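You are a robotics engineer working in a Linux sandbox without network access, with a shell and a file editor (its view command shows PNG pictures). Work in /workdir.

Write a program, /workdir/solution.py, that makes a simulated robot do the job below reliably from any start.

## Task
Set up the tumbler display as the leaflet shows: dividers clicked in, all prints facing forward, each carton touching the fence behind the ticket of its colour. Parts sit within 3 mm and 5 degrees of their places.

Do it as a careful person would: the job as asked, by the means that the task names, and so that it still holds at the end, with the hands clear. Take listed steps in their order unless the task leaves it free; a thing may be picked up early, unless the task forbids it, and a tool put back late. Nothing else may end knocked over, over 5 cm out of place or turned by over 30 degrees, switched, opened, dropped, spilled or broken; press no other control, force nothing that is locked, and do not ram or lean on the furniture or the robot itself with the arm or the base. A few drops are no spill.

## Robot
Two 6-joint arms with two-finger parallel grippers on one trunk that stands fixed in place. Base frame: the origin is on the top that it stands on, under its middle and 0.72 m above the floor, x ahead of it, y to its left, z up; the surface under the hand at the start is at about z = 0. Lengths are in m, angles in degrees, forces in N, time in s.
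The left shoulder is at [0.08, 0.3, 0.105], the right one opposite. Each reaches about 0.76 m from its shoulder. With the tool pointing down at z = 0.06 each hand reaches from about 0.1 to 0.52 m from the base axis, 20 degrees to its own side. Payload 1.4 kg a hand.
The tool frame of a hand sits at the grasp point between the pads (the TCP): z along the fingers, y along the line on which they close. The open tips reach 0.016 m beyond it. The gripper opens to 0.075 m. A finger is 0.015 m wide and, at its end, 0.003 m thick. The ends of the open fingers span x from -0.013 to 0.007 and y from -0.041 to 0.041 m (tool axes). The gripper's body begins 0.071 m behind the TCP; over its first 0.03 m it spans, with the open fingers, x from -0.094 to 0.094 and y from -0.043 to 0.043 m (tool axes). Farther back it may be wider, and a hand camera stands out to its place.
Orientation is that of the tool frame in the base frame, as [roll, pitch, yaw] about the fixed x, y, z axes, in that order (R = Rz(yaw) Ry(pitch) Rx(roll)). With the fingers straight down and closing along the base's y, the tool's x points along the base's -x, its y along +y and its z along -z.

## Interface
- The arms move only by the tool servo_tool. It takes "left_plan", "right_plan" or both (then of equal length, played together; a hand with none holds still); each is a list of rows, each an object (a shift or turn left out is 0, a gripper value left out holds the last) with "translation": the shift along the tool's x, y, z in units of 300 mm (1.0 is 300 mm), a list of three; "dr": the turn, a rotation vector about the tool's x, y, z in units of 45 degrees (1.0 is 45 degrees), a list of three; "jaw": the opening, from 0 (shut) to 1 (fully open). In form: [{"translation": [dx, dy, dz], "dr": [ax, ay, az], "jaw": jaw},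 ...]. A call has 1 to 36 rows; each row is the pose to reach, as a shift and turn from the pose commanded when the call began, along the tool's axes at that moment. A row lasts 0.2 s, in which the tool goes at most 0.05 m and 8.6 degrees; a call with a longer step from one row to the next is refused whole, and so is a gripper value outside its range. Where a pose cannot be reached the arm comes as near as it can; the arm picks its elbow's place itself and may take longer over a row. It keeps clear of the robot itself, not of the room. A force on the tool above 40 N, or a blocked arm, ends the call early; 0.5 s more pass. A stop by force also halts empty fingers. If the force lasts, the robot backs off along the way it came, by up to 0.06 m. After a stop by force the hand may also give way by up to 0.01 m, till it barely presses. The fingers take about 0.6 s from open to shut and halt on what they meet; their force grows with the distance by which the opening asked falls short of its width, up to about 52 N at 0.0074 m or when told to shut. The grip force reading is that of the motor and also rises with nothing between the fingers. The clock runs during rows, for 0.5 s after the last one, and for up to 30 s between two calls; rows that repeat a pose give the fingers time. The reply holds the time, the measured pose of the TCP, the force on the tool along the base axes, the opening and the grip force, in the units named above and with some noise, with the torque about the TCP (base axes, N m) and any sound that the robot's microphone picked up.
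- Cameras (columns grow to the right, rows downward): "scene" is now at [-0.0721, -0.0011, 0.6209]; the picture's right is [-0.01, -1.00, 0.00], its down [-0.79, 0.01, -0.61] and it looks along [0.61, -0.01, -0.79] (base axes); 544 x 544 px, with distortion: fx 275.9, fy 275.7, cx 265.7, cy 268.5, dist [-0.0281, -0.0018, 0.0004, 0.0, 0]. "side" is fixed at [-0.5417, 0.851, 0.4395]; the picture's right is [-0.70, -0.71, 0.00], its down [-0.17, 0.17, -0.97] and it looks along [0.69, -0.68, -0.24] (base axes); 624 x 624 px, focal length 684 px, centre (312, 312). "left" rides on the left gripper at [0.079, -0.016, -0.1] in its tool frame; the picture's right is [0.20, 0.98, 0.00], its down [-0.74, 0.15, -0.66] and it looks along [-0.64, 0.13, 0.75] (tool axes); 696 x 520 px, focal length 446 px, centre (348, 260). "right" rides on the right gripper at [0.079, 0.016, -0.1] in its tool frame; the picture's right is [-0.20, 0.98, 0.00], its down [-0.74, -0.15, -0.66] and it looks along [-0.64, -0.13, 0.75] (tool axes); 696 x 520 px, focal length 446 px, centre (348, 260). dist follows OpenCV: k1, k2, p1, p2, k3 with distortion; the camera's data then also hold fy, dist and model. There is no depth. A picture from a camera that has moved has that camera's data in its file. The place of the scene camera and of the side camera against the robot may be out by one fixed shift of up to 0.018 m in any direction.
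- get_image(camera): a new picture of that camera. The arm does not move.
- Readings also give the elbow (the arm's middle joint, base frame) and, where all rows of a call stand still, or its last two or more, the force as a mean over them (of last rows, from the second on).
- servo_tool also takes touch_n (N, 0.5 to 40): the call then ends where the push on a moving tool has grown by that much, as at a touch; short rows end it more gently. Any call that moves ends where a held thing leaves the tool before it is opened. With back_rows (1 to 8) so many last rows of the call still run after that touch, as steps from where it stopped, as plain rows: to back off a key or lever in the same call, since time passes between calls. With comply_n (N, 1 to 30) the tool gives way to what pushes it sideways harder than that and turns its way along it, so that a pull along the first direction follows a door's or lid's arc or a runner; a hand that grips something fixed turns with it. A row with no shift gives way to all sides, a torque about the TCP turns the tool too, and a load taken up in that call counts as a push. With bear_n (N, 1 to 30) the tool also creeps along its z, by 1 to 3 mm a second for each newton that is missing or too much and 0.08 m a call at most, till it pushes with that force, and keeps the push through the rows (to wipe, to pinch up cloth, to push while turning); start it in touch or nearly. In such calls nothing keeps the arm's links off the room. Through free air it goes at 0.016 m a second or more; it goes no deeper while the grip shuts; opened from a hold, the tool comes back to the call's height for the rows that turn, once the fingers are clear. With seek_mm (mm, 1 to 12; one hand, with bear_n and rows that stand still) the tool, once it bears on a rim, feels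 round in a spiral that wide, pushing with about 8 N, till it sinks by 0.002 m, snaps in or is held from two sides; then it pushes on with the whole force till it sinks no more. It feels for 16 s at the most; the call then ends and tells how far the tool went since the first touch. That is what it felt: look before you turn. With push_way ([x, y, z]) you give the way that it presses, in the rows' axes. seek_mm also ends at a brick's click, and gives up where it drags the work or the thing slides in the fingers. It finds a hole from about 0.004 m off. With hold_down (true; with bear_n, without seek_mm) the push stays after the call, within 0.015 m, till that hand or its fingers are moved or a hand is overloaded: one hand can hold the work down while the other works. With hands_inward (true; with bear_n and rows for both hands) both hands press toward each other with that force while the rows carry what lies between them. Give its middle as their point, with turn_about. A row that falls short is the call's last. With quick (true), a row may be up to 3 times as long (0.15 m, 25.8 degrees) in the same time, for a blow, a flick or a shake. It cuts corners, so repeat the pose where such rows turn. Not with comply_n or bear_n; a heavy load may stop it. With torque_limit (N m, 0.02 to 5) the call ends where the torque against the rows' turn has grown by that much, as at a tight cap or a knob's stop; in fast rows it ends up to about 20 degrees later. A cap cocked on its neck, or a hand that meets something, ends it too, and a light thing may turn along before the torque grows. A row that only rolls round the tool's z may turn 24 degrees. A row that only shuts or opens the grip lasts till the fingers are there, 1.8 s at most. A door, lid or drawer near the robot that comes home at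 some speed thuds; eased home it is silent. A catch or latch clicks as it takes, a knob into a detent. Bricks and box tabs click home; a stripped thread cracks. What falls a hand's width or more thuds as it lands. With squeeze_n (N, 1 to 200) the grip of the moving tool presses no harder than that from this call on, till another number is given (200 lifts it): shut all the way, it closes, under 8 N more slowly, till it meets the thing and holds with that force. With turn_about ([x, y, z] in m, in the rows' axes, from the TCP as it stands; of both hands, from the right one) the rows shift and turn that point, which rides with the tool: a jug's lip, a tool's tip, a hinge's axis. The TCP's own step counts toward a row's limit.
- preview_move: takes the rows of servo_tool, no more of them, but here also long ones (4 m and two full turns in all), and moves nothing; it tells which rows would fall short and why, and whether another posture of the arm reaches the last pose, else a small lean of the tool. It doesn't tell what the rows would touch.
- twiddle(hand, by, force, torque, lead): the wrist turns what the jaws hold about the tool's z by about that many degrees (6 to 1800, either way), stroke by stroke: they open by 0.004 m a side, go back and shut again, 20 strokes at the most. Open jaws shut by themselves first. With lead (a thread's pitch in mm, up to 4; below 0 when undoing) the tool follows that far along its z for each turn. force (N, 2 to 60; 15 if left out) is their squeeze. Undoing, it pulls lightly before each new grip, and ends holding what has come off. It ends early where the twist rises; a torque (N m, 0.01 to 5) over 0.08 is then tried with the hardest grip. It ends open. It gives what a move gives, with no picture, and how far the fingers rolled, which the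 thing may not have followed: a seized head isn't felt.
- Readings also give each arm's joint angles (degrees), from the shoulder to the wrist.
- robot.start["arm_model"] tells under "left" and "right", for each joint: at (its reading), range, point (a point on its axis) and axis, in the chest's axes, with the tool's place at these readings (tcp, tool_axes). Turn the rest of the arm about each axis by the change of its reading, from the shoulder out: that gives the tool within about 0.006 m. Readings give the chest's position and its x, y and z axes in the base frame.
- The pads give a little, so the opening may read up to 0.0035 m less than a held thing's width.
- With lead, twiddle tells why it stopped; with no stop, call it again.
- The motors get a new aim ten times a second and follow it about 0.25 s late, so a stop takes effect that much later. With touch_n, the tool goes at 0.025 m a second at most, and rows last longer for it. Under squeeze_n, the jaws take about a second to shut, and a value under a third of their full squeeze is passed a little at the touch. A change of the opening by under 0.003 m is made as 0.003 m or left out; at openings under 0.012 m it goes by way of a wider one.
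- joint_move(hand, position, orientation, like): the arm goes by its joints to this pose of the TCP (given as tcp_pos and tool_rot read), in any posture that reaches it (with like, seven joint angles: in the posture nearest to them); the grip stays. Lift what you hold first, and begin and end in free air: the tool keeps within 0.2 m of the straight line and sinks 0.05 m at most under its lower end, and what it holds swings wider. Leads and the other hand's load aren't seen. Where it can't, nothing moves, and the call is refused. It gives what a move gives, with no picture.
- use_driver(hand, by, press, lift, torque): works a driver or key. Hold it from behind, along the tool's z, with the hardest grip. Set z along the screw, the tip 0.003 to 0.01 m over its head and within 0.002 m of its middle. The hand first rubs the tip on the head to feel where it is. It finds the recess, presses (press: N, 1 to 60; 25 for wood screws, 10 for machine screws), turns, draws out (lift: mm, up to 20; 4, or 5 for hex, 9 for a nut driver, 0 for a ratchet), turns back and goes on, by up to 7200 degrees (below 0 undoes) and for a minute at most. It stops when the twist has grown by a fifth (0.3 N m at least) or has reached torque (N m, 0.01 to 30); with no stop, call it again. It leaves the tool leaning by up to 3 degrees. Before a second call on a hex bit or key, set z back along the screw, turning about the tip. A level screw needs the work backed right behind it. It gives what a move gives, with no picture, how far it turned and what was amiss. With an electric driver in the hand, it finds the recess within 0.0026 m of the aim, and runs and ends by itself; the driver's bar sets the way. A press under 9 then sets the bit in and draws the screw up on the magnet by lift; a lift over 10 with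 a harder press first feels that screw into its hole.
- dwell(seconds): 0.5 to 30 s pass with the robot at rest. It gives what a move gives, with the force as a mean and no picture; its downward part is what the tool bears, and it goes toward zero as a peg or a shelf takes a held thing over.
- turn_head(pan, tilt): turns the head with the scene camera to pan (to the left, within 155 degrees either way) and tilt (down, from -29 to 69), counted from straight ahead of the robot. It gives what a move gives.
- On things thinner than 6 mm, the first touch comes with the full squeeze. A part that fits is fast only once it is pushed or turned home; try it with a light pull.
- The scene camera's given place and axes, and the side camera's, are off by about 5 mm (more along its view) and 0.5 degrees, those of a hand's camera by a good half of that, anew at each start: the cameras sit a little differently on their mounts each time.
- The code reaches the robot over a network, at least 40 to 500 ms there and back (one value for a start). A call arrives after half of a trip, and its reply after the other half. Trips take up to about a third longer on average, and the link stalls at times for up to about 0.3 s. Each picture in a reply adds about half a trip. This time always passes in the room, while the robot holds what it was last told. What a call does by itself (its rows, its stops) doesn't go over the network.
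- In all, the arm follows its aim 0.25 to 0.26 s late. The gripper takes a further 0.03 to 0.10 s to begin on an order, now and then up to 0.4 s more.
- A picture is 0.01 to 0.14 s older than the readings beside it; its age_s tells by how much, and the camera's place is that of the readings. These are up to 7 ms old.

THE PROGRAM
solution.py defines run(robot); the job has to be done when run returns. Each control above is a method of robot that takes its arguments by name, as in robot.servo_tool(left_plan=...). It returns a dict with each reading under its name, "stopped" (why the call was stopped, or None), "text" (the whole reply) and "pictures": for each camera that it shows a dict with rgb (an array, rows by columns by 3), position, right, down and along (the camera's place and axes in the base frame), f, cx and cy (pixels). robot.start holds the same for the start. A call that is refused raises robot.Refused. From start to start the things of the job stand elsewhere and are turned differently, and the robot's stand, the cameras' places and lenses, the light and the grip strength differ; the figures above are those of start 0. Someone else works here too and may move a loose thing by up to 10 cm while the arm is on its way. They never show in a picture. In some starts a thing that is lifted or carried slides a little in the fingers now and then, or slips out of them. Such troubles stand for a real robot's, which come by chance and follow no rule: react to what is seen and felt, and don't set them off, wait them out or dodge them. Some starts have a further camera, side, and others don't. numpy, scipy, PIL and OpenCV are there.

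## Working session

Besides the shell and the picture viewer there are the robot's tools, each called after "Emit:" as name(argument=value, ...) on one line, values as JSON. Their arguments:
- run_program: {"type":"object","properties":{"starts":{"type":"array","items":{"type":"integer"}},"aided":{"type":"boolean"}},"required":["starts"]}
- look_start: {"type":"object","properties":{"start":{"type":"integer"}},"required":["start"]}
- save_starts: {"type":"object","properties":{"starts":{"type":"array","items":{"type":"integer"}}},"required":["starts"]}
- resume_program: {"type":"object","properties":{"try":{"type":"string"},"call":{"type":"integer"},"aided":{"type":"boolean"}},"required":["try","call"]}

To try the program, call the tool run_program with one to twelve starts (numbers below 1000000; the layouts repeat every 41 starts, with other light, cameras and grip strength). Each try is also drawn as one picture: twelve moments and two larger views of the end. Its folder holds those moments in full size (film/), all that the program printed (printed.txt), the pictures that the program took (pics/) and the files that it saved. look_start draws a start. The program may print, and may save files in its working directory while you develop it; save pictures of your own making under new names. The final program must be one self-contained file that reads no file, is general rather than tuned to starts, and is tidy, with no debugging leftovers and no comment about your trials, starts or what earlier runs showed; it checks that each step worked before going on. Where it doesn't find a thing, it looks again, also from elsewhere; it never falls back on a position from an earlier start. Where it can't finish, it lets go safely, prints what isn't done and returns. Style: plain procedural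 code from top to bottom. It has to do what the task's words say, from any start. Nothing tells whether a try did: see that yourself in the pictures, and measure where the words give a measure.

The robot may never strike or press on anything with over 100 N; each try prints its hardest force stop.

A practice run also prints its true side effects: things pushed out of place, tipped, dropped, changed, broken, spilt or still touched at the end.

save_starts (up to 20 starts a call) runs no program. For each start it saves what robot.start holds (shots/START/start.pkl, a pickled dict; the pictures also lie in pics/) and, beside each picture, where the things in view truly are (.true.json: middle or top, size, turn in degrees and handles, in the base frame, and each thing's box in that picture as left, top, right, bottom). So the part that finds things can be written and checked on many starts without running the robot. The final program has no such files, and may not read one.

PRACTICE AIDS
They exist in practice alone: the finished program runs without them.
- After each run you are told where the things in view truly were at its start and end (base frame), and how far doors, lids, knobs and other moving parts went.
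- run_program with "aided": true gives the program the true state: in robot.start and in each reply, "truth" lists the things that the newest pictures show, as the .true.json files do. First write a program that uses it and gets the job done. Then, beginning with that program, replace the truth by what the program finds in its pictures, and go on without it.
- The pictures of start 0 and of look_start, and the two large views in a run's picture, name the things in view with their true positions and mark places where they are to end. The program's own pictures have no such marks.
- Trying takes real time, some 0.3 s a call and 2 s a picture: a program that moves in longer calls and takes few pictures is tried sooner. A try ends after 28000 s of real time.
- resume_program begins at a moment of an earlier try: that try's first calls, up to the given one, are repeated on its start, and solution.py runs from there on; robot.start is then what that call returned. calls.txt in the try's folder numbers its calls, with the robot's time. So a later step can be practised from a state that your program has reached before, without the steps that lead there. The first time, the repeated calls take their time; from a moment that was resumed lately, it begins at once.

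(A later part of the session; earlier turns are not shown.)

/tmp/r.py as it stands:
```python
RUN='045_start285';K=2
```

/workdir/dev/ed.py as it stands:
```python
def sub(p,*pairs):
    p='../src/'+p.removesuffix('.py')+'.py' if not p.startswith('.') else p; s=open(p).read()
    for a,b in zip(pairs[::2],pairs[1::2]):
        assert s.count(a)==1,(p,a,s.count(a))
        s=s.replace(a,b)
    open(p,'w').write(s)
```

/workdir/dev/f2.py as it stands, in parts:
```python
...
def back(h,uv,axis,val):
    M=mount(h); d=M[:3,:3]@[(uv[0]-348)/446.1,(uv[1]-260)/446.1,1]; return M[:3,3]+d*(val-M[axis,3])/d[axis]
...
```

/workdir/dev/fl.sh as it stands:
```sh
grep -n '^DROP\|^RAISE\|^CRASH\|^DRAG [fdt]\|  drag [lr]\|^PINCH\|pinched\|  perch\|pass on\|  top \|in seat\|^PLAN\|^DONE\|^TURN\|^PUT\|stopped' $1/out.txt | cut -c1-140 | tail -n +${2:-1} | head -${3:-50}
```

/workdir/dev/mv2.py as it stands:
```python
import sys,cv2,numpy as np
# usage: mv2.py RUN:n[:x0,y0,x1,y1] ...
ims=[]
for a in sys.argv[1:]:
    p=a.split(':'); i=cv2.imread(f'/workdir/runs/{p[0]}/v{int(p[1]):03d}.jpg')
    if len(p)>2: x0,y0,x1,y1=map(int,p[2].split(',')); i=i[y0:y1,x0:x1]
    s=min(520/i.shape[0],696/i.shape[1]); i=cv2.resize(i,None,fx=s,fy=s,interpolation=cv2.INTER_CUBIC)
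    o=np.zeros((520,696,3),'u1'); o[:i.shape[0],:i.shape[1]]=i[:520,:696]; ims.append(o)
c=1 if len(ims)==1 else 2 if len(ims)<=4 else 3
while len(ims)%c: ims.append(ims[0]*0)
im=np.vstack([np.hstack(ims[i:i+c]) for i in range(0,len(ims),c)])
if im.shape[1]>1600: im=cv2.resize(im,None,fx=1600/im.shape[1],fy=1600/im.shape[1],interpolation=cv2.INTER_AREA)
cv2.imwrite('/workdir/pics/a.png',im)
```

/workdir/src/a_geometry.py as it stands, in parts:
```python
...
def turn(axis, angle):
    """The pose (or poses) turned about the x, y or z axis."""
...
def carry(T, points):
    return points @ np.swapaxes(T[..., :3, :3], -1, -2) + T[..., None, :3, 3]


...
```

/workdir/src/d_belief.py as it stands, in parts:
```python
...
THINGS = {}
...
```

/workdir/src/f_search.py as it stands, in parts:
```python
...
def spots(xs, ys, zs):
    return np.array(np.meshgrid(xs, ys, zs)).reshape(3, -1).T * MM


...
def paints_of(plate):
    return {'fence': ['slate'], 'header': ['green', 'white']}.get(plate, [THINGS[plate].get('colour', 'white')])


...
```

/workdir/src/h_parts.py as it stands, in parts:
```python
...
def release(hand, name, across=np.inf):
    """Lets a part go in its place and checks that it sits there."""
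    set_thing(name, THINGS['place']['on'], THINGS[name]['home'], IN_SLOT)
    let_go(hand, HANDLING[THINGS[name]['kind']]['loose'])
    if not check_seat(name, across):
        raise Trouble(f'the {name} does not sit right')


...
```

```bash
cd /workdir/dev; python3 - <<'E'
from ed import sub
sub('i_cartons', "release(hand, name, 0.0015 + 0.0003 * THINGS[name]['seatings'] ** 1.5)", "release(hand, name, 0.0013 + 0.0005 * THINGS[name]['seatings'])")
E
cd ..; sed -n 856,945p runs/051_start285/out.txt | cut -c1-170; ls runs/051_start285 | head -5; ls runs/051_start285 | wc -l
```

```text
DROP ticket 3 [378.3 -401.2 44.1 | 9.0 -3.8 -39.8]
RAISE 1 the ticket 3 slipped out of the fingers @ approach travel drive grip send check_grips call 773
Trouble: the ticket 3 slipped out of the fingers
    travel right 0 gap [59 127 126 123 52] [51.9] [-25 -30 72 48 0 0] [0]
    watch right ('ticket 3', 'ticket rack') 200 [6.72 6.78 6.83]
    travel right 0 gap [54 122 125 127 85] [54.2] [-69 2 104 79 -32 -83] [0]
    v249 right ticket rack ok 0.86/254 z=2.0 [1.7 4.6 -2.3 | 0.3 -1.0 0.5]
  in seat ticket 3 right [np.False_]
    travel right 0 gap [79 127 125 122 52] [51.9] [-25 -30 72 48 0 0] [0]
    watch left ('ticket 3', 'ticket rack') 0 []
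    watch right ('ticket 3', 'ticket rack') 200 [5.47 6.18 6.90]
    travel right 0 gap [51 120 123 123 44] [43.9] [-63 -11 123 56 -34 -74] [0]
    v250 right ticket rack ok 0.83/254 z=1.0 [2.2 -1.1 -0.5 | -0.0 -0.5 -0.1]
  in seat ticket 3 right [np.False_, np.False_]
    travel right 0 gap [53 123 123 120 52] [51.9] [-25 -30 72 48 0 0] [0]
    v251 scene deck ok 0.60/368 z=0.1 [0.0 -0.0 -0.0 | 0.0 -0.0 0.0]
    v251 scene leaflet stand ok 0.92/443 z=0.2 [0.0 0.0 -0.0 | 0.0 -0.0 -0.0]
  find ticket 3 True [0.26 0.25 0.22] [536.1 -270.8 1.5 | -89.7 -8.0 8.0]
  find ticket 3 True [0.22 0.22 0.19] [518.9 -232.6 22.5 | -60.2 -81.9 81.9]
  find ticket 3 True [0.24 0.17 0.09] [514.4 -241.1 1.5 | -1.1 -126.8 126.8]
  find ticket 3 True [0.26 0.26 0.24] [517.8 -243.5 22.5 | -65.2 -75.3 75.3]
  find ticket 3 True [0.48 0.39 0.28] [552.9 -236.7 1.5 | -65.9 -74.4 74.4]
  find ticket 3 True [0.50 0.47 0.33] [529.4 -228.3 22.5 | -63.6 -77.5 77.5]
    v252 scene ticket 3 ok 0.88/31 z=0.7 [-1.4 -0.9 -4.1 | -4.3 1.6 0.7]
    v253 scene deck ok 0.62/368 z=0.1 [0.0 -0.0 -0.0 | 0.0 -0.0 -0.0]
    v253 scene leaflet stand ok 0.92/443 z=0.2 [0.0 -0.0 -0.0 | 0.0 -0.0 -0.0]
    watch right ('ticket 3',) 200 [2.23 2.30 2.38]
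    travel right 0 gap [50 124 127 125 77] [50.1] [-14 26 74 68 -26 -3] [0]
    v254 right deck ok 0.86/43 z=1.3 [-0.7 0.3 -1.2 | 1.3 -0.1 -0.4]
    v254 right header rack MISS 0.00/0 z=0.0 [0.0 -0.0 0.0 | -0.0 0.0 -0.0]
    v254 right divider rack MISS 0.00/0 z=0.0 [-0.0 0.0 -0.0 | 0.0 0.0 -0.0]
    v254 right ticket rack MISS 0.00/0 z=0.0 [0.0 0.0 0.0 | -0.0 0.0 0.0]
    v254 right leaflet stand ok 0.99/88 z=3.7 [-0.4 1.3 3.3 | 1.6 -1.4 0.6]
  find ticket 3 True [0.00 0.00 0.00] [676.1 -374.6 1.5 | -3.6 -125.6 125.6]
  find ticket 3 True [0.00 0.00 0.00] [644.6 -369.6 22.5 | -4.0 -125.4 125.4]
    travel right 0 gap [77 124 127 124 52] [51.9] [-25 -30 72 48 0 0] [0]
    watch left ('ticket 3',) 200 [5.73 7.85 8.20]
    travel left 0 gap [50 125 127 122 58] [50.0] [-48 40 37 66 -22 105] [0]
    v255 left  deck ok 0.74/59 z=0.7 [1.9 -1.1 -3.8 | -0.1 0.4 0.2]
    v255 left  header rack ok 0.94/54 z=2.9 [-0.2 -2.3 6.6 | 0.7 1.0 0.1]
    v255 left  divider rack MISS 0.00/0 z=0.0 [0.0 0.0 0.0 | -0.0 -0.0 -0.0]
    v255 left  ticket rack MISS 0.00/0 z=0.0 [0.0 0.0 0.0 | 0.0 -0.0 -0.0]
    v255 left  leaflet stand ok 0.63/223 z=1.9 [-0.1 -0.6 3.1 | 0.4 -0.6 -0.0]
  find ticket 3 True [0.25 0.21 0.20] [390.1 -351.5 1.5 | -75.0 -59.6 59.6]
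  find ticket 3 True [0.06 0.05 0.04] [622.4 -63.7 22.5 | -12.3 -121.2 121.2]
    travel left 0 gap [62 122 127 125 52] [51.9] [25 -30 72 48 0 0] [0]
    watch right ('ticket 3',) 200 [2.19 2.25 2.64]
    travel right 0 gap [49 124 127 115 67] [49.5] [-21 19 99 58 -39 46] [0]
    v256 right deck ok 0.87/207 z=1.7 [3.8 -3.3 6.0 | 1.1 0.7 -0.6]
    v256 right header rack MISS 0.00/0 z=0.0 [-0.0 0.0 -0.0 | 0.0 -0.0 -0.0]
    v256 right divider rack MISS 0.00/0 z=0.0 [0.0 0.0 0.0 | 0.0 0.0 0.0]
    v256 right ticket rack MISS 0.00/0 z=0.0 [-0.0 0.0 0.0 | 0.0 -0.0 0.0]
    v256 right leaflet stand MISS 0.55/63 z=1.0 [0.1 0.0 0.9 | 0.3 0.2 -0.1]
  find ticket 3 True [0.00 0.00 0.00] [735.5 -248.8 1.5 | -23.9 -114.3 114.3]
  find ticket 3 True [0.00 0.00 0.00] [699.9 -251.6 22.5 | -25.8 -113.0 113.0]
    travel right 0 gap [61 111 127 123 52] [51.9] [-25 -30 72 48 0 0] [0]
    watch left ('ticket 3',) 200 [6.79 6.90 7.01]
    travel left 0 gap [50 122 125 127 79] [50.5] [-29 2 115 -5 36 107] [0]
    v257 left  deck ok 0.83/174 z=1.7 [6.5 0.4 12.4 | -0.4 0.3 -0.3]
    v257 left  header rack MISS 0.00/0 z=0.0 [-0.0 -0.0 -0.0 | 0.0 -0.0 0.0]
    v257 left  divider rack MISS 0.00/0 z=0.0 [0.0 0.0 0.0 | 0.0 -0.0 0.0]
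    v257 left  ticket rack MISS 0.00/0 z=0.0 [-0.0 0.0 0.0 | 0.0 0.0 -0.0]
    v257 left  leaflet stand ok 0.96/55 z=1.9 [0.1 0.5 -1.7 | 0.1 0.4 0.3]
  find ticket 3 True [0.29 0.29 0.26] [486.2 -213.1 1.5 | -71.7 65.3 -65.3]
  find ticket 3 True [0.21 0.13 0.09] [586.4 -437.6 22.5 | -78.0 53.4 -53.4]
    travel left 0 gap [80 127 125 122 52] [51.9] [25 -30 72 48 0 0] [0]
    watch right ('ticket 3',) 200 [2.68 2.71 2.82]
    travel right 0 gap [51 125 127 112 80] [50.9] [-22 40 72 79 -51 32] [0]
    v258 right deck ok 0.85/180 z=1.6 [-2.1 2.9 1.0 | 1.2 0.3 -0.2]
    v258 right header rack MISS 0.00/0 z=0.0 [0.0 -0.0 0.0 | -0.0 -0.0 -0.0]
    v258 right divider rack MISS 0.00/0 z=0.0 [0.0 0.0 0.0 | -0.0 -0.0 -0.0]
    v258 right ticket rack MISS 0.00/0 z=0.0 [0.0 0.0 -0.0 | -0.0 -0.0 0.0]
    v258 right leaflet stand MISS 0.51/103 z=1.8 [-0.0 0.1 -0.2 | -0.3 -0.7 0.2]
  find ticket 3 True [0.00 0.00 0.00] [697.1 -230.5 1.5 | -21.8 -115.6 115.6]
  find ticket 3 True [0.00 0.00 0.00] [660.6 -270.5 22.5 | -88.8 17.5 -17.5]
    travel right 0 gap [78 114 127 125 52] [51.9] [-25 -30 72 48 0 0] [0]
    watch left ('ticket 3',) 200 [6.53 7.11 7.32]
    travel left 0 gap [49 125 127 122 85] [49.0] [-25 38 41 59 36 103] [0]
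    v259 left  deck ok 0.60/129 z=1.5 [2.0 -1.2 -6.8 | 0.1 0.5 -0.2]
    v259 left  header rack MISS 0.00/0 z=0.0 [0.0 -0.0 0.0 | -0.0 0.0 0.0]
    v259 left  divider rack MISS 0.00/0 z=0.0 [-0.0 0.0 -0.0 | 0.0 -0.0 -0.0]
    v259 left  ticket rack ok 0.81/60 z=1.8 [1.1 -2.5 -10.8 | 0.0 1.0 -0.2]
    v259 left  leaflet stand ok 0.84/252 z=2.9 [1.3 -0.4 0.3 | 0.5 -0.4 -0.1]
  find ticket 3 True [0.26 0.26 0.26] [574.6 -351.5 1.5 | -68.7 70.2 -70.2]
  find ticket 3 True [0.27 0.27 0.26] [628.5 -453.2 22.5 | -61.6 -80.1 80.1]
RAISE 2 the ticket 3 is not where it was @ set_up persist do_step pick_up examine lose call 807
Trouble: the ticket 3 is not where it was
    travel left 0 gap [96 122 127 125 52] [51.9] [25 -30 72 48 0 0] [0]
    watch right ('ticket 3', 'ticket rack') 200 [5.59 6.74 6.94]
    travel right 0 gap [50 122 125 115 50] [49.5] [-68 3 108 79 -36 -103] [0]
calls.txt
film
film.png
log.pkl
out.txt
362
```

```bash
cd /workdir; python3 dev/mv2.py 051_start285:251 051_start285:251:330,200,544,420 051_start285:250 051_start285:255; sed -n 1040,1167p runs/051_start285/out.txt | grep -v 'MISS\|travel' | cut -c1-130 | head -70
```

```text
    v273 scene leaflet stand ok 0.91/443 z=0.2 [0.0 -0.0 -0.0 | 0.0 -0.0 -0.0]
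  find ticket 3 True [0.00 0.00 0.00] [483.4 -162.9 1.5 | -22.1 -115.4 115.4]
  find ticket 3 True [0.00 0.00 0.00] [636.3 -375.7 22.5 | -21.5 -115.8 115.8]
  find ticket 3 True [0.00 0.00 0.00] [516.0 -255.0 1.5 | -65.5 -74.8 74.8]
  find ticket 3 True [0.00 0.00 0.00] [495.4 -241.5 22.5 | -63.7 -77.4 77.4]
  find ticket 3 True [0.00 0.00 0.00] [699.2 -83.9 1.5 | -90.0 -0.3 0.3]
  find ticket 3 True [0.00 0.00 0.00] [670.8 -94.5 22.5 | -90.0 -2.4 2.4]
    watch right ('spot',) 200 [1.62 1.70 1.71]
    v274 right leaflet stand ok 0.98/131 z=1.1 [-1.4 2.4 0.5 | -0.4 -0.3 0.4]
    v274 right deck ok 0.75/324 z=2.1 [-2.9 -0.0 3.1 | -0.4 -0.1 -0.4]
  find ticket 3 True [0.00 0.00 0.00] [702.5 -44.1 1.5 | -79.6 -50.0 50.0]
  find ticket 3 True [0.24 0.00 0.00] [632.1 27.8 22.5 | -86.3 -30.0 30.0]
    watch right ('spot',) 200 [1.24 1.27 1.37]
    v275 right leaflet stand ok 1.00/79 z=1.6 [6.1 -3.4 -1.2 | -0.2 -0.1 -0.3]
    v275 right deck ok 0.74/152 z=1.8 [-2.0 2.5 0.9 | -0.1 -0.5 -0.0]
  find ticket 3 True [0.00 0.00 0.00] [657.9 -417.1 1.5 | -89.8 7.7 -7.7]
  find ticket 3 True [0.00 0.00 0.00] [635.5 -375.4 22.5 | -8.8 -123.0 123.0]
    watch right ('spot',) 200 [1.82 1.98 2.05]
    v276 right leaflet stand ok 0.91/113 z=1.3 [-2.9 3.3 2.8 | 0.2 0.1 0.4]
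  find ticket 3 True [0.20 0.12 0.10] [400.0 -266.7 1.5 | -89.9 -5.6 5.6]
  find ticket 3 True [0.21 0.10 0.08] [399.0 -258.3 22.5 | -89.8 -6.2 6.2]
    watch left ('spot',) 200 [0.83 0.85 0.90]
  find ticket 3 True [] []
  find ticket 3 True [] []
    watch right ('spot',) 200 [1.25 1.38 1.42]
    v278 right leaflet stand ok 1.00/116 z=0.9 [2.0 -4.9 -3.8 | -0.1 0.0 -0.1]
    v278 right deck ok 0.77/143 z=1.5 [-0.5 1.8 -1.6 | -0.3 -0.7 -0.2]
  find ticket 3 True [0.00 0.00 0.00] [664.2 -409.8 1.5 | -89.7 8.2 -8.2]
  find ticket 3 True [0.00 0.00 0.00] [636.8 -404.3 22.5 | -90.0 1.9 -1.9]
    watch right ('spot',) 200 [0.86 0.86 0.90]
  find ticket 3 True [] []
  find ticket 3 True [] []
    watch left ('spot',) 67 [0.89 0.95 0.99]
  find ticket 3 True [] []
  find ticket 3 True [] []
    watch right ('spot',) 70 [0.93 0.93 0.95]
    v281 right ticket rack ok 0.92/191 z=1.5 [4.7 4.2 5.6 | -0.2 0.5 -1.2]
  find ticket 3 True [0.25 0.25 0.25] [356.2 -435.7 1.5 | -87.6 24.1 -24.1]
  find ticket 3 True [0.24 0.24 0.24] [321.0 -403.5 22.5 | -50.9 92.2 -92.2]
    watch left ('spot',) 200 [0.83 0.85 0.87]
  find ticket 3 True [] []
  find ticket 3 True [] []
    watch right ('spot',) 200 [2.08 2.21 2.23]
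    v283 right leaflet stand ok 0.97/174 z=1.5 [-1.1 0.6 2.7 | -0.2 -0.9 1.1]
    v283 right deck ok 0.74/211 z=1.6 [0.3 0.4 -2.2 | -0.1 -0.5 -0.0]
  find ticket 3 True [0.00 0.00 0.00] [655.4 -295.0 1.5 | -88.7 17.6 -17.6]
  find ticket 3 True [0.00 0.00 0.00] [643.5 -264.3 22.5 | -12.8 -120.9 120.9]
    watch right ('spot',) 200 [1.09 1.10 1.14]
    v284 right leaflet stand ok 0.99/228 z=1.7 [0.2 -5.5 3.3 | -0.2 0.2 0.1]
    v284 right deck ok 0.73/157 z=1.2 [0.5 -0.9 -1.4 | 0.1 -0.2 0.2]
  find ticket 3 True [0.00 0.00 0.00] [683.5 -361.4 1.5 | -5.6 -124.6 124.6]
  find ticket 3 True [0.00 0.00 0.00] [645.0 -358.4 22.5 | -3.4 -125.7 125.7]
    watch right ('spot',) 200 [1.03 1.07 1.11]
    v285 right leaflet stand ok 1.00/250 z=1.1 [4.0 0.3 1.4 | -0.0 0.2 -0.3]
    v285 right deck ok 0.66/228 z=1.5 [-0.3 0.8 -1.5 | -0.1 -0.5 -0.1]
  find ticket 3 True [0.00 0.00 0.00] [687.9 17.0 1.5 | -58.1 84.3 -84.3]
  find ticket 3 True [0.00 0.00 0.00] [672.6 -65.7 22.5 | -81.9 -44.2 44.2]
RAISE 4 the ticket 3 is nowhere to be seen @ run set_up persist recover check_table survey call 888
```

View /workdir/pics/a.png

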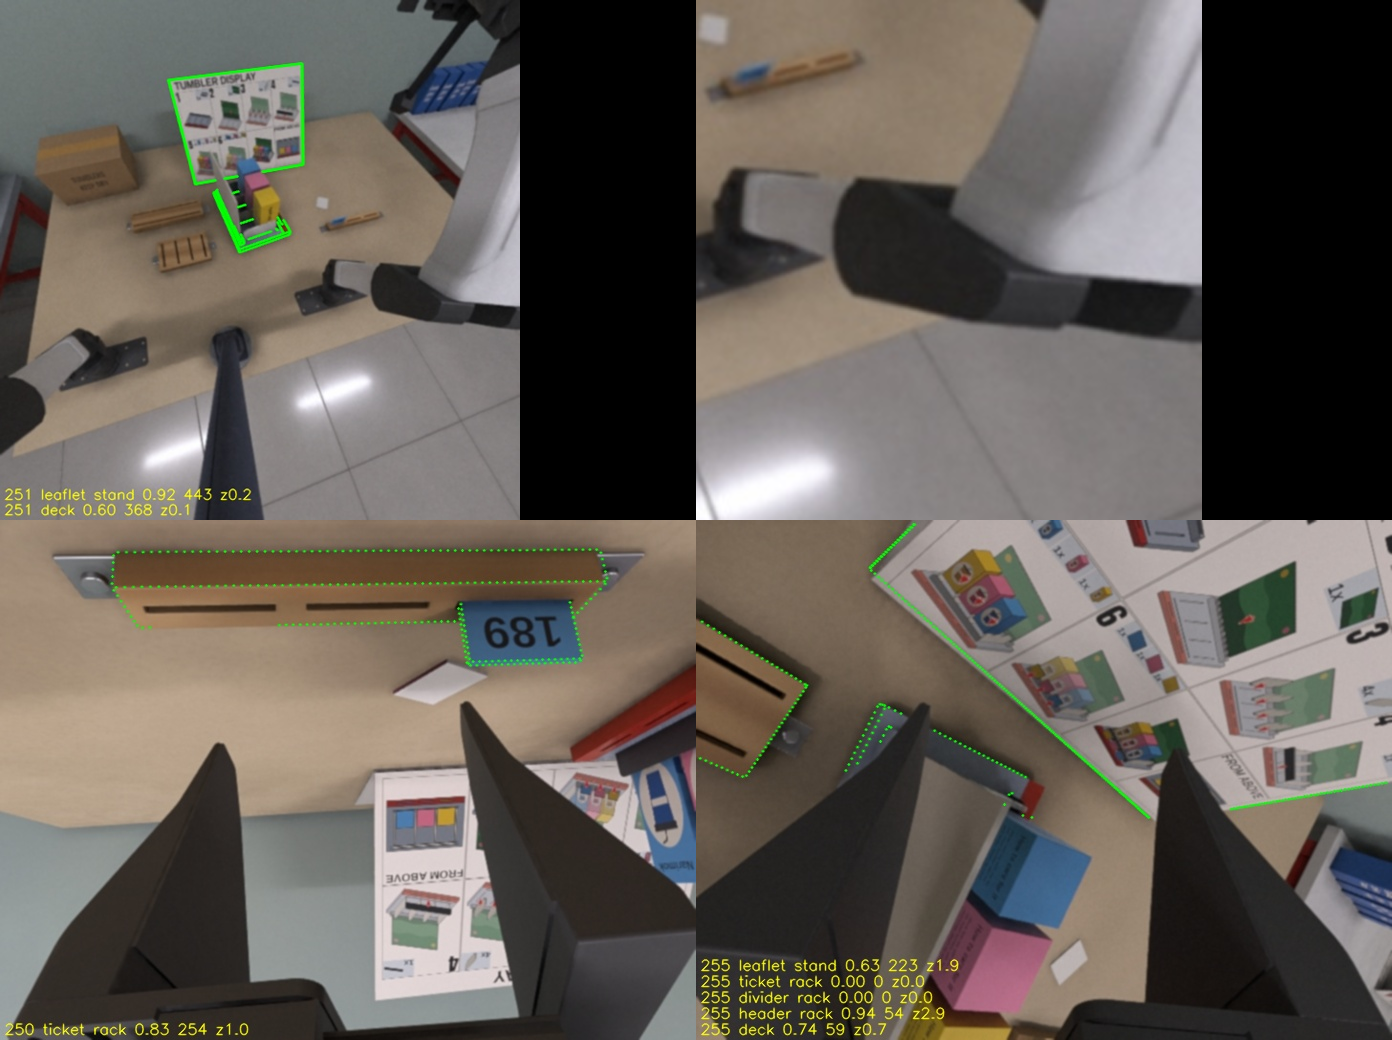

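```bash
cd /workdir; cat src/k_fallen.py; grep -n 'LYING' src/*.py | cut -c1-200; cat dev/exp7.py; cat dev/res.py; cat dev/exp6.py
```

```text
# ---------------------------------------------------------------- plates that have fallen flat
# Such a plate is pinched by its edges and laid on a carton, so that it juts out and can be taken by its faces.

# The arm's angles with which it shows the underside of a pinched plate to the other hand.
SHOWING = {hand: np.array([25 * SIDE[hand], -15, 110, 5, -50 * SIDE[hand], 0]) * DEG for hand in HANDS}


def pinch_set(kind):
    """Poses of the tool on a lying plate's edges, with the fingertips level with its back; how much each is disliked."""
    x, spin, tilt = np.reshape(np.meshgrid((-0.15, 0, 0.15), np.arange(0, 360, 90 if kind == 'ticket' else 180) * DEG,
                                           np.arange(-30, 31, 10) * DEG), (3, -1))
    poses = turn(2, spin) @ shift(x * SIZE[kind][0] * MM, 0, 0.005 * np.abs(np.sin(tilt))) @ turn(1, np.pi + tilt)
    return inv(LYING[kind]) @ poses @ shift(z=-0.016), np.abs(x) + 2.5 * tilt ** 2


PINCHES = {kind: pinch_set(kind) for kind in TELLING}


def pinched(name):
    return name not in CARTONS and abs(THINGS[name]['at'][1, 1]) < 0.5


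def ease_to_pinch(hand, name, tools):
    """How easily a hand comes down on a lying plate with the tool at each of these poses."""
    poses = np.stack([shift(z=0.003) @ tools, shift(z=0.04) @ tools])
    return ease(hand, poses, HANDLING[THINGS[name]['kind']]['wide'], obstacles(name))


def has_room(name, poses):
    """At which of these poses a plate would lie clear of all but what is under it."""
    return gap(carry(shift(z=0.02) @ poses, THINGS[name]['shape']['points'][::7]), 0, obstacles(name)) > 0.015


def upended(name):
    """A thing's pose on its base, were its top where its foot is thought to be."""
    return THINGS[name]['at'] @ shift(z=SIZE[THINGS[name]['kind']][2] * MM) @ turn(1, np.pi)


def examine(name):
    """Looks closely at how a plate lies; a slight tilt counts as none. Tells whether it is clear where its top is.
    What turns out not to be the plate is noted as a decoy."""
    thing, kind, vote, looks = THINGS[name], THINGS[name]['kind'], 0, 0
    for hand in nearer_first(pose_of(name)[:3, 3]) * 3:
        if looks >= 2 and (abs(vote) > 0.3 or looks == 4):
            break
        park(other(hand))
        if not watch(hand, name, facing=FACE_ON):
            continue
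        view = take_view(hand)
        for landmark in ('deck', *RACKS):
            locate(view, landmark)
        if not ((looks or pose_of(name)[2, 3] > 0.1) and locate(view, name)):
            vote, looks = 0, 0
            if not find(view, name, 0.5):
                continue
        vote, looks = vote + read_top(view, name), looks + 1
        DEV.say('  top', name, vote, f(pose_of(name) @ inv(LYING[kind])))  #D
        if vote < -0.15:
            set_thing(name, None, upended(name), (3, 3, 3, 3, 3, 2))
            vote = -vote
    if not looks:
        thing['decoys'] = thing.get('decoys', [])[-1:] + [box(pose_of(name), np.add(SIZE[kind], 10), (0, 0, -5))]
        lose(name)
    thing['decoys'] = []
    lying = LYING[kind] @ turn(2, np.pi * (pose_of(name)[2, 1] > 0))
    under = pose_of(name) @ inv(lying)
    level = place(*under[:2, 3], yaw_of(under), under[2, 3])
    tilt = twist(inv(level) @ under)
    set_thing(name, None, level @ nudge(tilt * (np.abs(tilt) > 3.5 * DEG)) @ lying, (3, 3, 3, 0.5, 0.5, 1.5), seat=None)
    return vote > 0.3


def touch_down(hand, name, grasp, opening):
    """Sets the tool down at a pose on a lying plate, till the fingertips bear lightly. Gives that pose (base frame)."""
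    park(other(hand))
    approach(hand, shift(z=0.04) @ pose_of(name) @ grasp, name, opening)
    ARMS[hand]['away'] = inv(pose_of(hand)) @ shift(z=0.04) @ pose_of(hand)
    for z in (0.02, 0.006):
        if not look([hand], name):
            lose(name)
        goal = pose_of(name) @ grasp
        settle(hand, shift(z=z) @ goal, goal[:3, 3] + (0, 0, z))
    glide(hand, [shift(z=0.006) @ goal, goal], 0.003, [np.zeros(6), push((0, 0, -2), shift(*goal[:3, 3]))])
    return goal


def drag_plate(name):
    """Drags a lying plate under the shut fingers to where it can be pinched. Tells whether a hand can do that."""
    here, kind, boxes = pose_of(name), THINGS[name]['kind'], obstacles(name)
    moves = RANDOM.normal(size=(5000, 2)) * RANDOM.uniform(0.03, 0.12, (5000, 1))
    moves = moves[norm(moves, axis=1) > 0.02]
    ways = shift(*(np.linspace(0, 1, 12)[:, None, None] * moves).T, 0.004) @ here
    gaps = gap(carry(ways, THINGS[name]['shape']['points'][::5]), 0, boxes[1:])
    moves = shift(*moves[(gaps > np.minimum(gaps[:, :1] - 0.001, 0.004)).all(1)][:250].T)
    pinches = turn(2, np.pi * (here[2, 1] > 0)) @ PINCHES[kind][0]
    later = np.max([ease_to_pinch(hand, name, moves[:, None] @ here @ pinches).max(1) for hand in HANDS], 0)
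    some = np.argsort(norm(moves[:, :2, 3], axis=1) - 0.2 * later)[:60]
    x, spin, tilt = np.reshape(np.meshgrid((-0.42, -0.2, 0, 0.2, 0.42), np.arange(0, 360, 45) * DEG, (-0.3, 0.2, 0.6, 0.9)), (3, -1))
    touches = shift(x * SIZE[kind][0] * MM, 0, 0.003 + 0.005 * np.abs(tilt)) @ turn(2, spin) @ turn(1, np.pi + tilt) @ shift(z=-0.016)
    touches = turn(2, np.pi * (here[2, 1] > 0)) @ inv(LYING[kind]) @ touches
    tools = [shift(z=z) @ move @ here @ touches for move in (0 * moves[some, None] + np.eye(4), moves[some, None]) for z in (0.004, 0.04)]
    eases = np.minimum([ease(hand, np.stack(tools), 0, boxes) for hand in HANDS], later[some, None])
    liking = np.where(eases > 0, np.minimum(eases, 0.6) - 2 * norm(moves[some, :2, 3], axis=1)[:, None] - np.abs(x), -np.inf)
    DEV.say('DRAG', name, len(moves), (later > 0).sum(), (eases > 0).sum(), liking.max())  #D
    if eases.max() <= 0:
        return False
    k, move, touch = np.unravel_index(liking.argmax(), liking.shape)
    hand, move = HANDS[k], moves[some[move]]
    DEV.say('  drag', hand, f(move), f(here @ touches[touch]))  #D
    start = touch_down(hand, name, touches[touch], 0)
    tools, pull = [start, start, move @ start, move @ start], move[:3, 3] / norm(move[:3, 3]) - (0, 0, 3)
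    glide(hand, tools, 0.005, [push(share * pull, shift(*T[:3, 3])) for share, T in zip((0.6, 1, 1, 0), tools)])
    set_thing(name, None, shift(*(pose_of(hand) - start)[:2, 3]) @ pose_of(name), (12, 12, 2, 1, 1, 15))
    let_go(hand, 0.02)
    if not look([hand, 'scene'], name):
        lose(name)
    return True


def pinch(hand, name, grasp):
    """Pinches a lying plate by its edges, with the fingertips on what it lies on, and lifts it."""
    kind = THINGS[name]['kind']
    goal = touch_down(hand, name, grasp, HANDLING[kind]['wide'])
    grip(hand, 0, GENTLE if kind == 'ticket' else 2 * GENTLE)
    DEV.say('  pinched', ARMS[hand]['width'], f(inv(goal) @ pose_of(hand)), ARMS[hand]['force'])  #D
    if abs(ARMS[hand]['width'] + 0.001 - np.abs(grasp[:3, 1]) @ SIZE[kind] * MM) > 0.003:
        grip(hand, HANDLING[kind]['wide'])
        lose(name)
    set_thing(name, hand, inv(grasp), [0] * 6, retries=0)
    glide(hand, [shift(z=0.04) @ goal])
    look_at_held(hand, name)


def show(hand, name):
    """Holds up a ticket that lay on its face, so that the other hand sees which way round its price is.
    Tells whether it did."""
    travel(hand, SHOWING[hand])
    vote = 0
    for _ in range(4):
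        if inspect(name, [other(hand)], FACE_ON):
            vote = read_top(take_view(other(hand)), name)
            DEV.say('  top', name, vote)  #D
            if abs(vote) > 0.2:
                at = upended(name) if vote < 0 else THINGS[name]['at']
                set_thing(name, hand, at @ turn(2, np.pi * (at[2, 1] > 0)), [0] * 6)
                break
    park(other(hand))
    return abs(vote) > 0.2


def onward_scores(name, poses, goals):
    """For each hand, each of these poses of a plate and each grasp: how well it brings the plate to one of the goals
    (base frame), or else back to its rack."""
    slots = [pose_of(rack) @ slots[name] @ turn(2, [0, np.pi]) for rack, slots in RACKS.items() if name in slots][0]
    scores = [grasp_scores(name, poses, place[None]) for place in (*goals, *slots)]
    return np.maximum(np.max(scores[:-2], 0), np.max(scores[-2:], 0) - 0.2)


def best_perch(hand, name, goals, pinches, liking):
    """How well a hand can lay a plate on a carton so that it can be taken on to one of the goals (base frame).
    Also gives which of the pinches does that, the carton, and the plate's pose on it."""
    kind, count = THINGS[name]['kind'], 1000 + 4000 // len(pinches)
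    cartons = RANDOM.choice([carton for carton in CARTONS if not lies(carton)], count)
    x, y = np.clip(RANDOM.uniform(-0.04, 0.04, (2, count)), -0.021, 0.021) * (0.6 if kind == 'fence' else 1)
    ats = (place(x, y, RANDOM.uniform(-np.pi, np.pi, count), 0.125) @ LYING[kind] @ turn(2, np.pi * (pinches[0, 1, 2] < 0)))
    poses = np.array([pose_of(carton) for carton in cartons]) @ ats
    eases = np.array([ease_to_pinch(hand, name, poses @ grasp) for grasp in pinches]) * has_room(name, poses)
    scores = np.where(eases > 0, np.sqrt(np.abs(eases)) + np.c_[liking], -np.inf)
    some = np.flatnonzero(scores.max(0) > -1)[:25000 // len(GRASPS[kind][0])]
    if not len(some):
        return -np.inf, 0, None, None
    onward = onward_scores(name, poses[some], goals).max((0, 2))
    scores = np.minimum(scores[:, some], onward) + 0.3 * onward
    chosen, k = np.unravel_index(scores.argmax(), scores.shape)
    DEV.say('  perch', hand, len(some), (onward > -1).sum(), g([scores.max(), onward[k]], 2), cartons[some[k]], f(ats[some[k]] @ inv(LYING[kind])))  #D
    return scores.max(), chosen, str(cartons[some[k]]), ats[some[k]]


def choose_pinch(name, goals):
    """The hand and the pinch for a lying plate: if it can be, one that brings it to a perch. None, if it is boxed in."""
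    pinches, dislike = PINCHES[THINGS[name]['kind']]
    pinches, plans = turn(2, np.pi * (pose_of(name)[2, 1] > 0)) @ pinches, []
    for hand in HANDS:
        eases = ease_to_pinch(hand, name, pose_of(name) @ pinches)
        liking = np.sqrt(np.clip(eases, 0, 0.6)) - 0.8 - dislike
        some = [k for k in np.argsort(-liking) if eases[k] > 0][:16]
        if some:
            score, chosen, _, _ = best_perch(hand, name, goals, pinches[some], liking[some])
            plans.append((score, liking[some[0]] + RANDOM.uniform(0, 0.3), hand, pinches[some[chosen]]))
    return max(plans, key=lambda plan: plan[:2], default=[None] * 4)[2:]


def pass_on(hand, name):
    """Lays a pinched plate on the table or the dividers' rack; if it can be, where the other hand can pinch it."""
    x, y, yaw = RANDOM.uniform(-1, 1, (3, 1500))
    places = np.concatenate([place(0.27 + 0.19 * x, 0.3 * y, np.pi * yaw),
                             pose_of('divider rack') @ place(0.03 * x, 0.055 * y, np.pi * yaw, 0.0155)[:300]])
    poses = on_a_side(name, places)
    eases = ease_of_held(hand, name, poses)
    if eases.max() <= 0:
        raise Trouble(f'there is no room to lay the {name} down')
    some, kind = np.flatnonzero(eases > 0), THINGS[name]['kind']
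    theirs = ease_to_pinch(other(hand), name, places[some, None] @ LYING[kind] @ PINCHES[kind][0]).max(1)
    DEV.say('  pass on', len(some), (theirs > 0).sum())  #D
    set_down(hand, name, poses[some[(np.minimum(eases[some], theirs) + 0.2 * eases[some]).argmax()]])


def perch(hand, name, goals):
    """Lays a pinched plate on a carton, or else passes it on."""
    plans = [best_perch(hand, name, goals, inv(THINGS[name]['at'])[None], [0]) for _ in range(2)]
    score, _, carton, at = max(plans, key=lambda plan: plan[0])
    if score < -1:
        return pass_on(hand, name)
    set_thing('place', carton, at, [0] * 6)
    approach(hand, shift(z=0.04) @ tool_for(name, np.eye(4)), 'place')
    look_at_held(hand, name)
    eyes = observe(hand, name)
    for z in (0.012, 0.0015):
        measure(eyes, name)
        settle(hand, shift(z=z) @ tool_for(name, np.eye(4)), pose_of('place')[:3, 3] + (0, 0, z))
    set_thing(name, None, pose_of('place'), (2, 2, 1.5, 0.7, 0.7, 2))
    ARMS[hand]['away'] = inv(pose_of(hand)) @ shift(z=0.04) @ pose_of(hand)
    let_go(hand, HANDLING[THINGS[name]['kind']]['wide'])
    if not look(eyes, name):
        lose(name)


def pick_up(name, goals):
    """Gets a plate that lies flat into a hand that can bring it to one of the goals (base frame), or to its rack."""
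    known, aside = examine(name), []
    for _ in range(8):
        scores = onward_scores(name, pose_of(name)[None], goals)[:, 0]
        if known and scores.max() > -1:
            k, chosen = np.unravel_index(scores.argmax(), scores.shape)
            DEV.say('PLAN', name, 'perched', scores.max(), HANDS[k], f(GRASPS[THINGS[name]['kind']][0][chosen]))  #D
            park(other(HANDS[k]))
            return take(HANDS[k], name, chosen)
        hand, grasp = choose_pinch(name, goals)
        if hand is None:
            if not drag_plate(name) and not make_room(name, 0.2, aside):
                raise Trouble(f'no hand can pinch the {name}')
            known = examine(name)
            continue
        DEV.say('PINCH', name, hand, f(pose_of(name) @ grasp))  #D
        pinch(hand, name, grasp)
        if not known and THINGS[name]['kind'] == 'ticket':
            known = show(hand, name)
        perch(hand, name, goals)
        known = known or examine(name)
    raise Trouble(f'no hand can take the {name} by its faces')
src/b_shapes.py:83:LYING = {kind: shift(0, -height / 2 * MM, thick / 2 * MM) @ turn(0, -90 * DEG) for kind, (_, thick, height) in SIZE.items()}
src/i_cartons.py:28:    return places @ LYING[kind_of(name)] @ turn(2, np.arange(len(places)) * (90 if name in CARTONS else 180) * DEG)
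src/k_fallen.py:14:    return inv(LYING[kind]) @ poses @ shift(z=-0.016), np.abs(x) + 2.5 * tilt ** 2
src/k_fallen.py:58:        DEV.say('  top', name, vote, f(pose_of(name) @ inv(LYING[kind])))  #D
src/k_fallen.py:66:    lying = LYING[kind] @ turn(2, np.pi * (pose_of(name)[2, 1] > 0))
src/k_fallen.py:101:    touches = turn(2, np.pi * (here[2, 1] > 0)) @ inv(LYING[kind]) @ touches
src/k_fallen.py:166:    ats = (place(x, y, RANDOM.uniform(-np.pi, np.pi, count), 0.125) @ LYING[kind] @ turn(2, np.pi * (pinches[0, 1, 2] < 0)))
src/k_fallen.py:176:    DEV.say('  perch', hand, len(some), (onward > -1).sum(), g([scores.max(), onward[k]], 2), cartons[some[k]], f(ats[some[k]] @ inv(LYING[kind])))  #D
src/k_fallen.py:204:    theirs = ease_to_pinch(other(hand), name, places[some, None] @ LYING[kind] @ PINCHES[kind][0]).max(1)
src/l_survey.py:54:    rests, sizes = [np.eye(4)] + [LYING['carton']] * (known and name in CARTONS), (50, 50, 0.1, 0.02, 0.02, 10)
src/l_survey.py:56:        rests = shift(z=[0, 0.021] + [pose_of(name)[2, 3]] * int(pose_of(name)[2, 3] > 0.1)) @ LYING[kind]
def run2(robot):
    steps=resumed(robot,RUN,K)
    print(steps)
    recover()
    persist(do_step, steps)
    for hand in HANDS: get_clear(hand)

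def resumed(robot, run, k, which=-1):
    """dev: take up the belief of an earlier try at a trouble"""
    start=robot.start
    robot.start=pickle.load(open(f'/workdir/shots/{int(run.split("start")[1])%41}/start.pkl','rb'))
    begin(robot)
    restore(pickle.load(open(f'/workdir/runs/{run}/trouble{k}.pkl','rb'))[which][1]); DEV.n=DEV.pics=0
    for t in THINGS.values(): t.pop('tried',None)
    done=[t['done'] for t in THINGS.values() if t.get('done')]
    return [s for s in STEPS if s not in done]
_drive=drive
DROP={'ticket':1}
def drive(hand, way, step=0.008, angle=3, pushes=0, **options):
    import inspect as I
    names=riders_of(hand)
    if names and angle==7.5 and 'find_slot' in [s.function for s in I.stack()[:5]]:
        name=names[0]; kind=THINGS[name]['kind']
        if kind in DROP:
            DROP[kind]-=1
            if DROP[kind]<0:
                c=(fk(hand,way)@THINGS[name]['at'])[:,:3,3]
                far=np.flatnonzero((norm(c[:,:2]-pose_of('deck')[:2,3],axis=1)>0.19))
                if len(far) and far.max()>10:
                    del DROP[kind]
                    k=far[int(len(far)*0.8)]+1
                    _drive(hand,way[:k],step[:k],angle)
                    print('DROP',name,f(pose_of(name)))
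                    grip(hand,0.02); grip(hand,0.02); grip(hand,0)
    return _drive(hand,way,step,angle,pushes,**options)
```

```bash
cd /workdir/dev; grep -n "seatings" ../src/i_cartons.py; python3 - <<'E'
from ed import sub
sub('f_search', """def paints_of(plate):
    return {'fence': ['slate'], 'header': ['green', 'white']}.get(plate, [THINGS[plate].get('colour', 'white')])
""", """def paints_of(plate):
    \"\"\"The paints of a plate's front and of its back.\"\"\"
    usual = [THINGS[plate].get('colour', 'white'), 'white']
    return {'fence': ['slate', 'slate'], 'header': ['green', 'white']}.get(plate, usual)
""")
sub('f_search', """        return [(paints_of(name), carry(rest, spots(xs, [-thick / 2 - 0.2], zs))), (['bare'], carry(rest, around))]
""", """        back = int(rest[2, 1] > 0.5)
        face = spots(xs, [(back - 0.5) * (thick + 0.4)], zs)
        return [([paints_of(name)[back]], carry(rest, face)), (['bare'], carry(rest, around))]
""")
sub('l_survey', """        sizes = (50, 50, 10, 7, 7, 10)
""", """        rests = [*rests, *rests @ turn(2, np.pi)] if kind == 'ticket' else rests
        sizes = (50, 50, 10, 7, 7, 10)
""")
E
grep -n 'turn_head' ../runs/051_start285/calls.txt | head -5; sed -n 770,778p ../runs/051_start285/calls.txt | cut -c1-150
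echo "RUN='051_start285';K=1" > /tmp/r.py; python3 build.py res.py /tmp/r.py exp7.py
```

```text
156:    THINGS[name]['seatings'] = THINGS[name].get('seatings', 0) + 1
157:    release(hand, name, 0.0013 + 0.0005 * THINGS[name]['seatings'])
6:6 19.3 s turn_head
8:8 22.1 s turn_head
790:790 1229.7 s turn_head
792:792 1232.7 s turn_head
793:793 1234.2 s turn_head
770 1195.8 s servo_tool
771 1195.9 s get_image
772 1198.5 s servo_tool
773 1200.0 s servo_tool
774 1201.3 s servo_tool
775 1202.8 s servo_tool
776 1204.3 s servo_tool
777 1206.0 s servo_tool
778 1209.1 s servo_tool
```

Emit:
resume_program(try="051_start285", call=775, aided=true)

```text
start 285: the program ran to its end; ended at 2203 s after 727 calls; force stops 0; side effects: none; picture: runs/052_start285/film.png
truly, at the start (base frame, m): display deck middle [0.392, -0.219, 0.019], turned -73.0 degrees; front fence middle [0.438, 0.1, 0.023], turned -90.0 degrees; header board middle [0.484, 0.1, 0.1], turned -90.0 degrees; little tumbler carton middle [0.506, -0.483, 0.063], turned 53.0 degrees; yellow price ticket middle [0.27, -0.48, 0.024], turned -90.0 degrees; little tumbler carton middle [0.333, -0.626, 0.063], turned -43.0 degrees; pink price ticket middle [0.27, -0.542, 0.024], turned -90.0 degrees; little tumbler carton middle [0.354, -0.483, 0.063], turned -122.0 degrees; blue price ticket middle [0.27, -0.418, 0.024], turned -90.0 degrees; lane divider middle [0.31, 0.13, 0.034], turned -90.0 degrees; lane divider middle [0.31, 0.09, 0.034], turned -90.0 degrees; lane divider middle [0.31, 0.05, 0.034], turned -90.0 degrees; lane divider middle [0.31, 0.01, 0.034], turned -90.0 degrees; tumbler shipping case middle [0.7, 0.31, 0.068], turned -87.0 degrees
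truly, at the end (base frame, m): display deck middle [0.342, -0.203, 0.019], turned -61.0 degrees; front fence middle [0.296, -0.229, 0.025], turned 119.0 degrees; header board middle [0.407, -0.167, 0.102], turned -61.0 degrees; little tumbler carton middle [0.294, -0.157, 0.081], turned -61.0 degrees; yellow price ticket middle [0.246, -0.181, 0.026], turned -61.0 degrees; little tumbler carton middle [0.327, -0.214, 0.081], turned -61.0 degrees; pink price ticket middle [0.276, -0.239, 0.026], turned -61.0 degrees; little tumbler carton middle [0.361, -0.269, 0.081], turned -58.0 degrees; blue price ticket middle [0.27, -0.418, 0.024], turned -90.0 degrees; lane divider middle [0.397, -0.286, 0.036], turned -61.0 degrees; lane divider middle [0.365, -0.228, 0.036], turned -62.0 degrees; lane divider middle [0.333, -0.17, 0.036], turned -62.0 degrees; lane divider middle [0.302, -0.112, 0.036], turned -61.0 degrees
```

```bash
cd /workdir; bash dev/fl.sh runs/052_start285; tail -30 runs/052_start285/out.txt | cut -c1-170
```

```text
6:  in seat ticket 3 right [np.False_]
12:  in seat ticket 3 right [np.False_, np.False_]
35:  top ticket 3 0.007034442 [368.1 -421.4 5.4 | 48.1 173.1 -1.2]
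45:  top ticket 3 0.007754951 [367.5 -420.7 4.9 | 48.5 172.6 -0.9]
55:  top ticket 3 0.0057156035 [368.3 -421.1 4.4 | 48.2 172.4 -0.7]
65:  top ticket 3 0.0083207 [368.4 -421.2 4.4 | 48.2 172.4 -0.8]
66:  perch right 219 10 [0.21 0.16] pink carton [21.0 -21.0 128.0 | 170.0 -59.1 -0.0]
67:PINCH ticket 3 right [369.8 -418.9 18.0 | 152.2 85.6 -13.3]
77:  pinched 0.0473 [-1.0 0.4 -1.6 | -0.3 0.0 -0.2] [-1.1 -0.4  3.6]
84:  top ticket 3 -0.01645885
88:  top ticket 3 0.0
92:  top ticket 3 0.0
96:  top ticket 3 0.0
98:  perch right 219 15 [0.21 0.16] pink carton [21.0 -21.0 128.0 | 172.6 -51.2 -0.0]
99:  perch right 219 26 [0.23 0.17] yellow carton [21.0 -21.0 128.0 | 179.6 -11.4 -0.0]
132:  top ticket 3 -0.0017724696 [350.3 -211.5 146.3 | -180.0 3.1 -0.1]
142:  top ticket 3 -0.010010139 [350.6 -211.9 146.5 | -179.9 3.0 0.1]
152:  top ticket 3 0.053648427 [351.0 -211.9 146.5 | -179.9 2.9 0.1]
162:  top ticket 3 0.03364405 [350.9 -211.9 146.5 | -179.8 2.8 0.3]
163:  perch right 219 11 [-0.07 -0.06] pink carton [18.5 -21.0 128.0 | 176.5 -35.1 -0.0]
164:PINCH ticket 3 right [348.1 -211.8 160.2 | 2.6 170.0 -0.2]
174:  pinched 0.0374 [-2.2 6.0 -0.6 | -1.5 -0.4 0.2] [0.  0.7 3.5]
181:  top ticket 3 -0.04228684
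185:  top ticket 3 -0.15503027
189:  top ticket 3 -0.15565121
193:  top ticket 3 -0.26235977
195:  perch right 219 10 [-0.36 -0.28] yellow carton [-2.1 21.0 128.0 | -51.1 172.6 0.0]
196:  perch right 219 10 [0.05 0.04] yellow carton [1.4 21.0 128.0 | -77.2 162.6 0.0]
222:PLAN ticket 3 perched -0.006313559293779247 right [-6.0 0.0 34.0 | -173.9 0.0 46.6]
231:PUT BACK ticket 3
652:PLAN ticket 3 0 0.9185417632528936 right [0.0 0.0 36.2 | -179.6 0.0 11.8]
844:DONE ticket 3 [-0.8 -0.2 2.5 | 1.4 -0.9 0.0]
  lean ticket 3 True [-0.8] 0.0202
  TRUE ticket 3 in deck [-0.5 -75.2 26.0] believed [0.0 -74.5 26.2] tilt 0 yaw 0 [0.007, 0.045]
    watch left ('ticket 3', 'deck') 80 [31.82 31.82 31.96]
    watch right ('ticket 3', 'deck') 64 [6.84 7.25 7.47]
    travel left 0 gap [75 116 123 121 52] [51.9] [25 -30 72 48 0 0] [0]
    watch right ('ticket 3', 'deck') 60 [6.99 7.19 7.74]
    travel right 2 gap [11 44 42 56 55] [11.2] [38 -25 124 79 15 -50] [0]
    v275 right deck ok 0.61/267 z=2.6 [7.4 -0.3 4.1 | 0.2 -0.7 0.4]
    v275 right ticket 3 ok 0.88/71 z=1.8 [-1.4 -0.3 2.7 | 1.3 -1.3 -0.1]
    v275 right yellow carton MISS 0.28/50 z=1.1 [0.3 0.1 0.0 | -0.1 0.2 0.1]
    v275 right pink carton MISS 0.42/134 z=0.7 [0.2 0.1 -0.1 | 0.0 0.0 0.1]
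    v275 right blue carton ok 0.63/127 z=2.2 [0.1 -0.2 0.2 | -0.2 -0.4 -0.4]
    v275 right ticket 2 MISS 0.42/68 z=0.5 [0.1 0.3 -0.2 | 0.1 -0.0 -0.0]
  seat ticket 3 [-0.8 -0.2 2.5 | 1.4 -0.9 0.0]
  TRUE ticket 3 in deck [-0.5 -75.2 26.0] believed [-1.1 -75.6 28.5] tilt 0 yaw 0 [0.007, 0.045]
DONE ticket 3 [-0.8 -0.2 2.5 | 1.4 -0.9 0.0]
    travel right 0 gap [39 56 99 103 52] [38.0] [-25 -30 72 48 0 0] [0]
END display deck [0.0 0.0 19.0] tilt 0 yaw 0
END front fence [0.4 -52.8 25.0] tilt 3 yaw 180
END header board [0.0 74.3 102.0] tilt 2 yaw 0
END little tumbler carton [-63.5 -19.7 81.0] tilt 0 yaw 0
END yellow price ticket [-65.8 -73.3 26.0] tilt 5 yaw 0
END little tumbler carton [2.3 -18.5 81.0] tilt 0 yaw 0
END pink price ticket [-0.5 -75.2 26.0] tilt 0 yaw 0
END little tumbler carton [66.9 -15.4 81.0] tilt 0 yaw 3
END blue price ticket [153.1 -167.2 24.0] tilt 0 yaw -29
END lane divider [99.3 7.9 36.0] tilt 0 yaw 90
END lane divider [33.0 8.0 36.0] tilt 0 yaw 89
END lane divider [-33.2 8.1 36.0] tilt 0 yaw 89
END lane divider [-99.0 9.1 36.0] tilt 0 yaw 90
```

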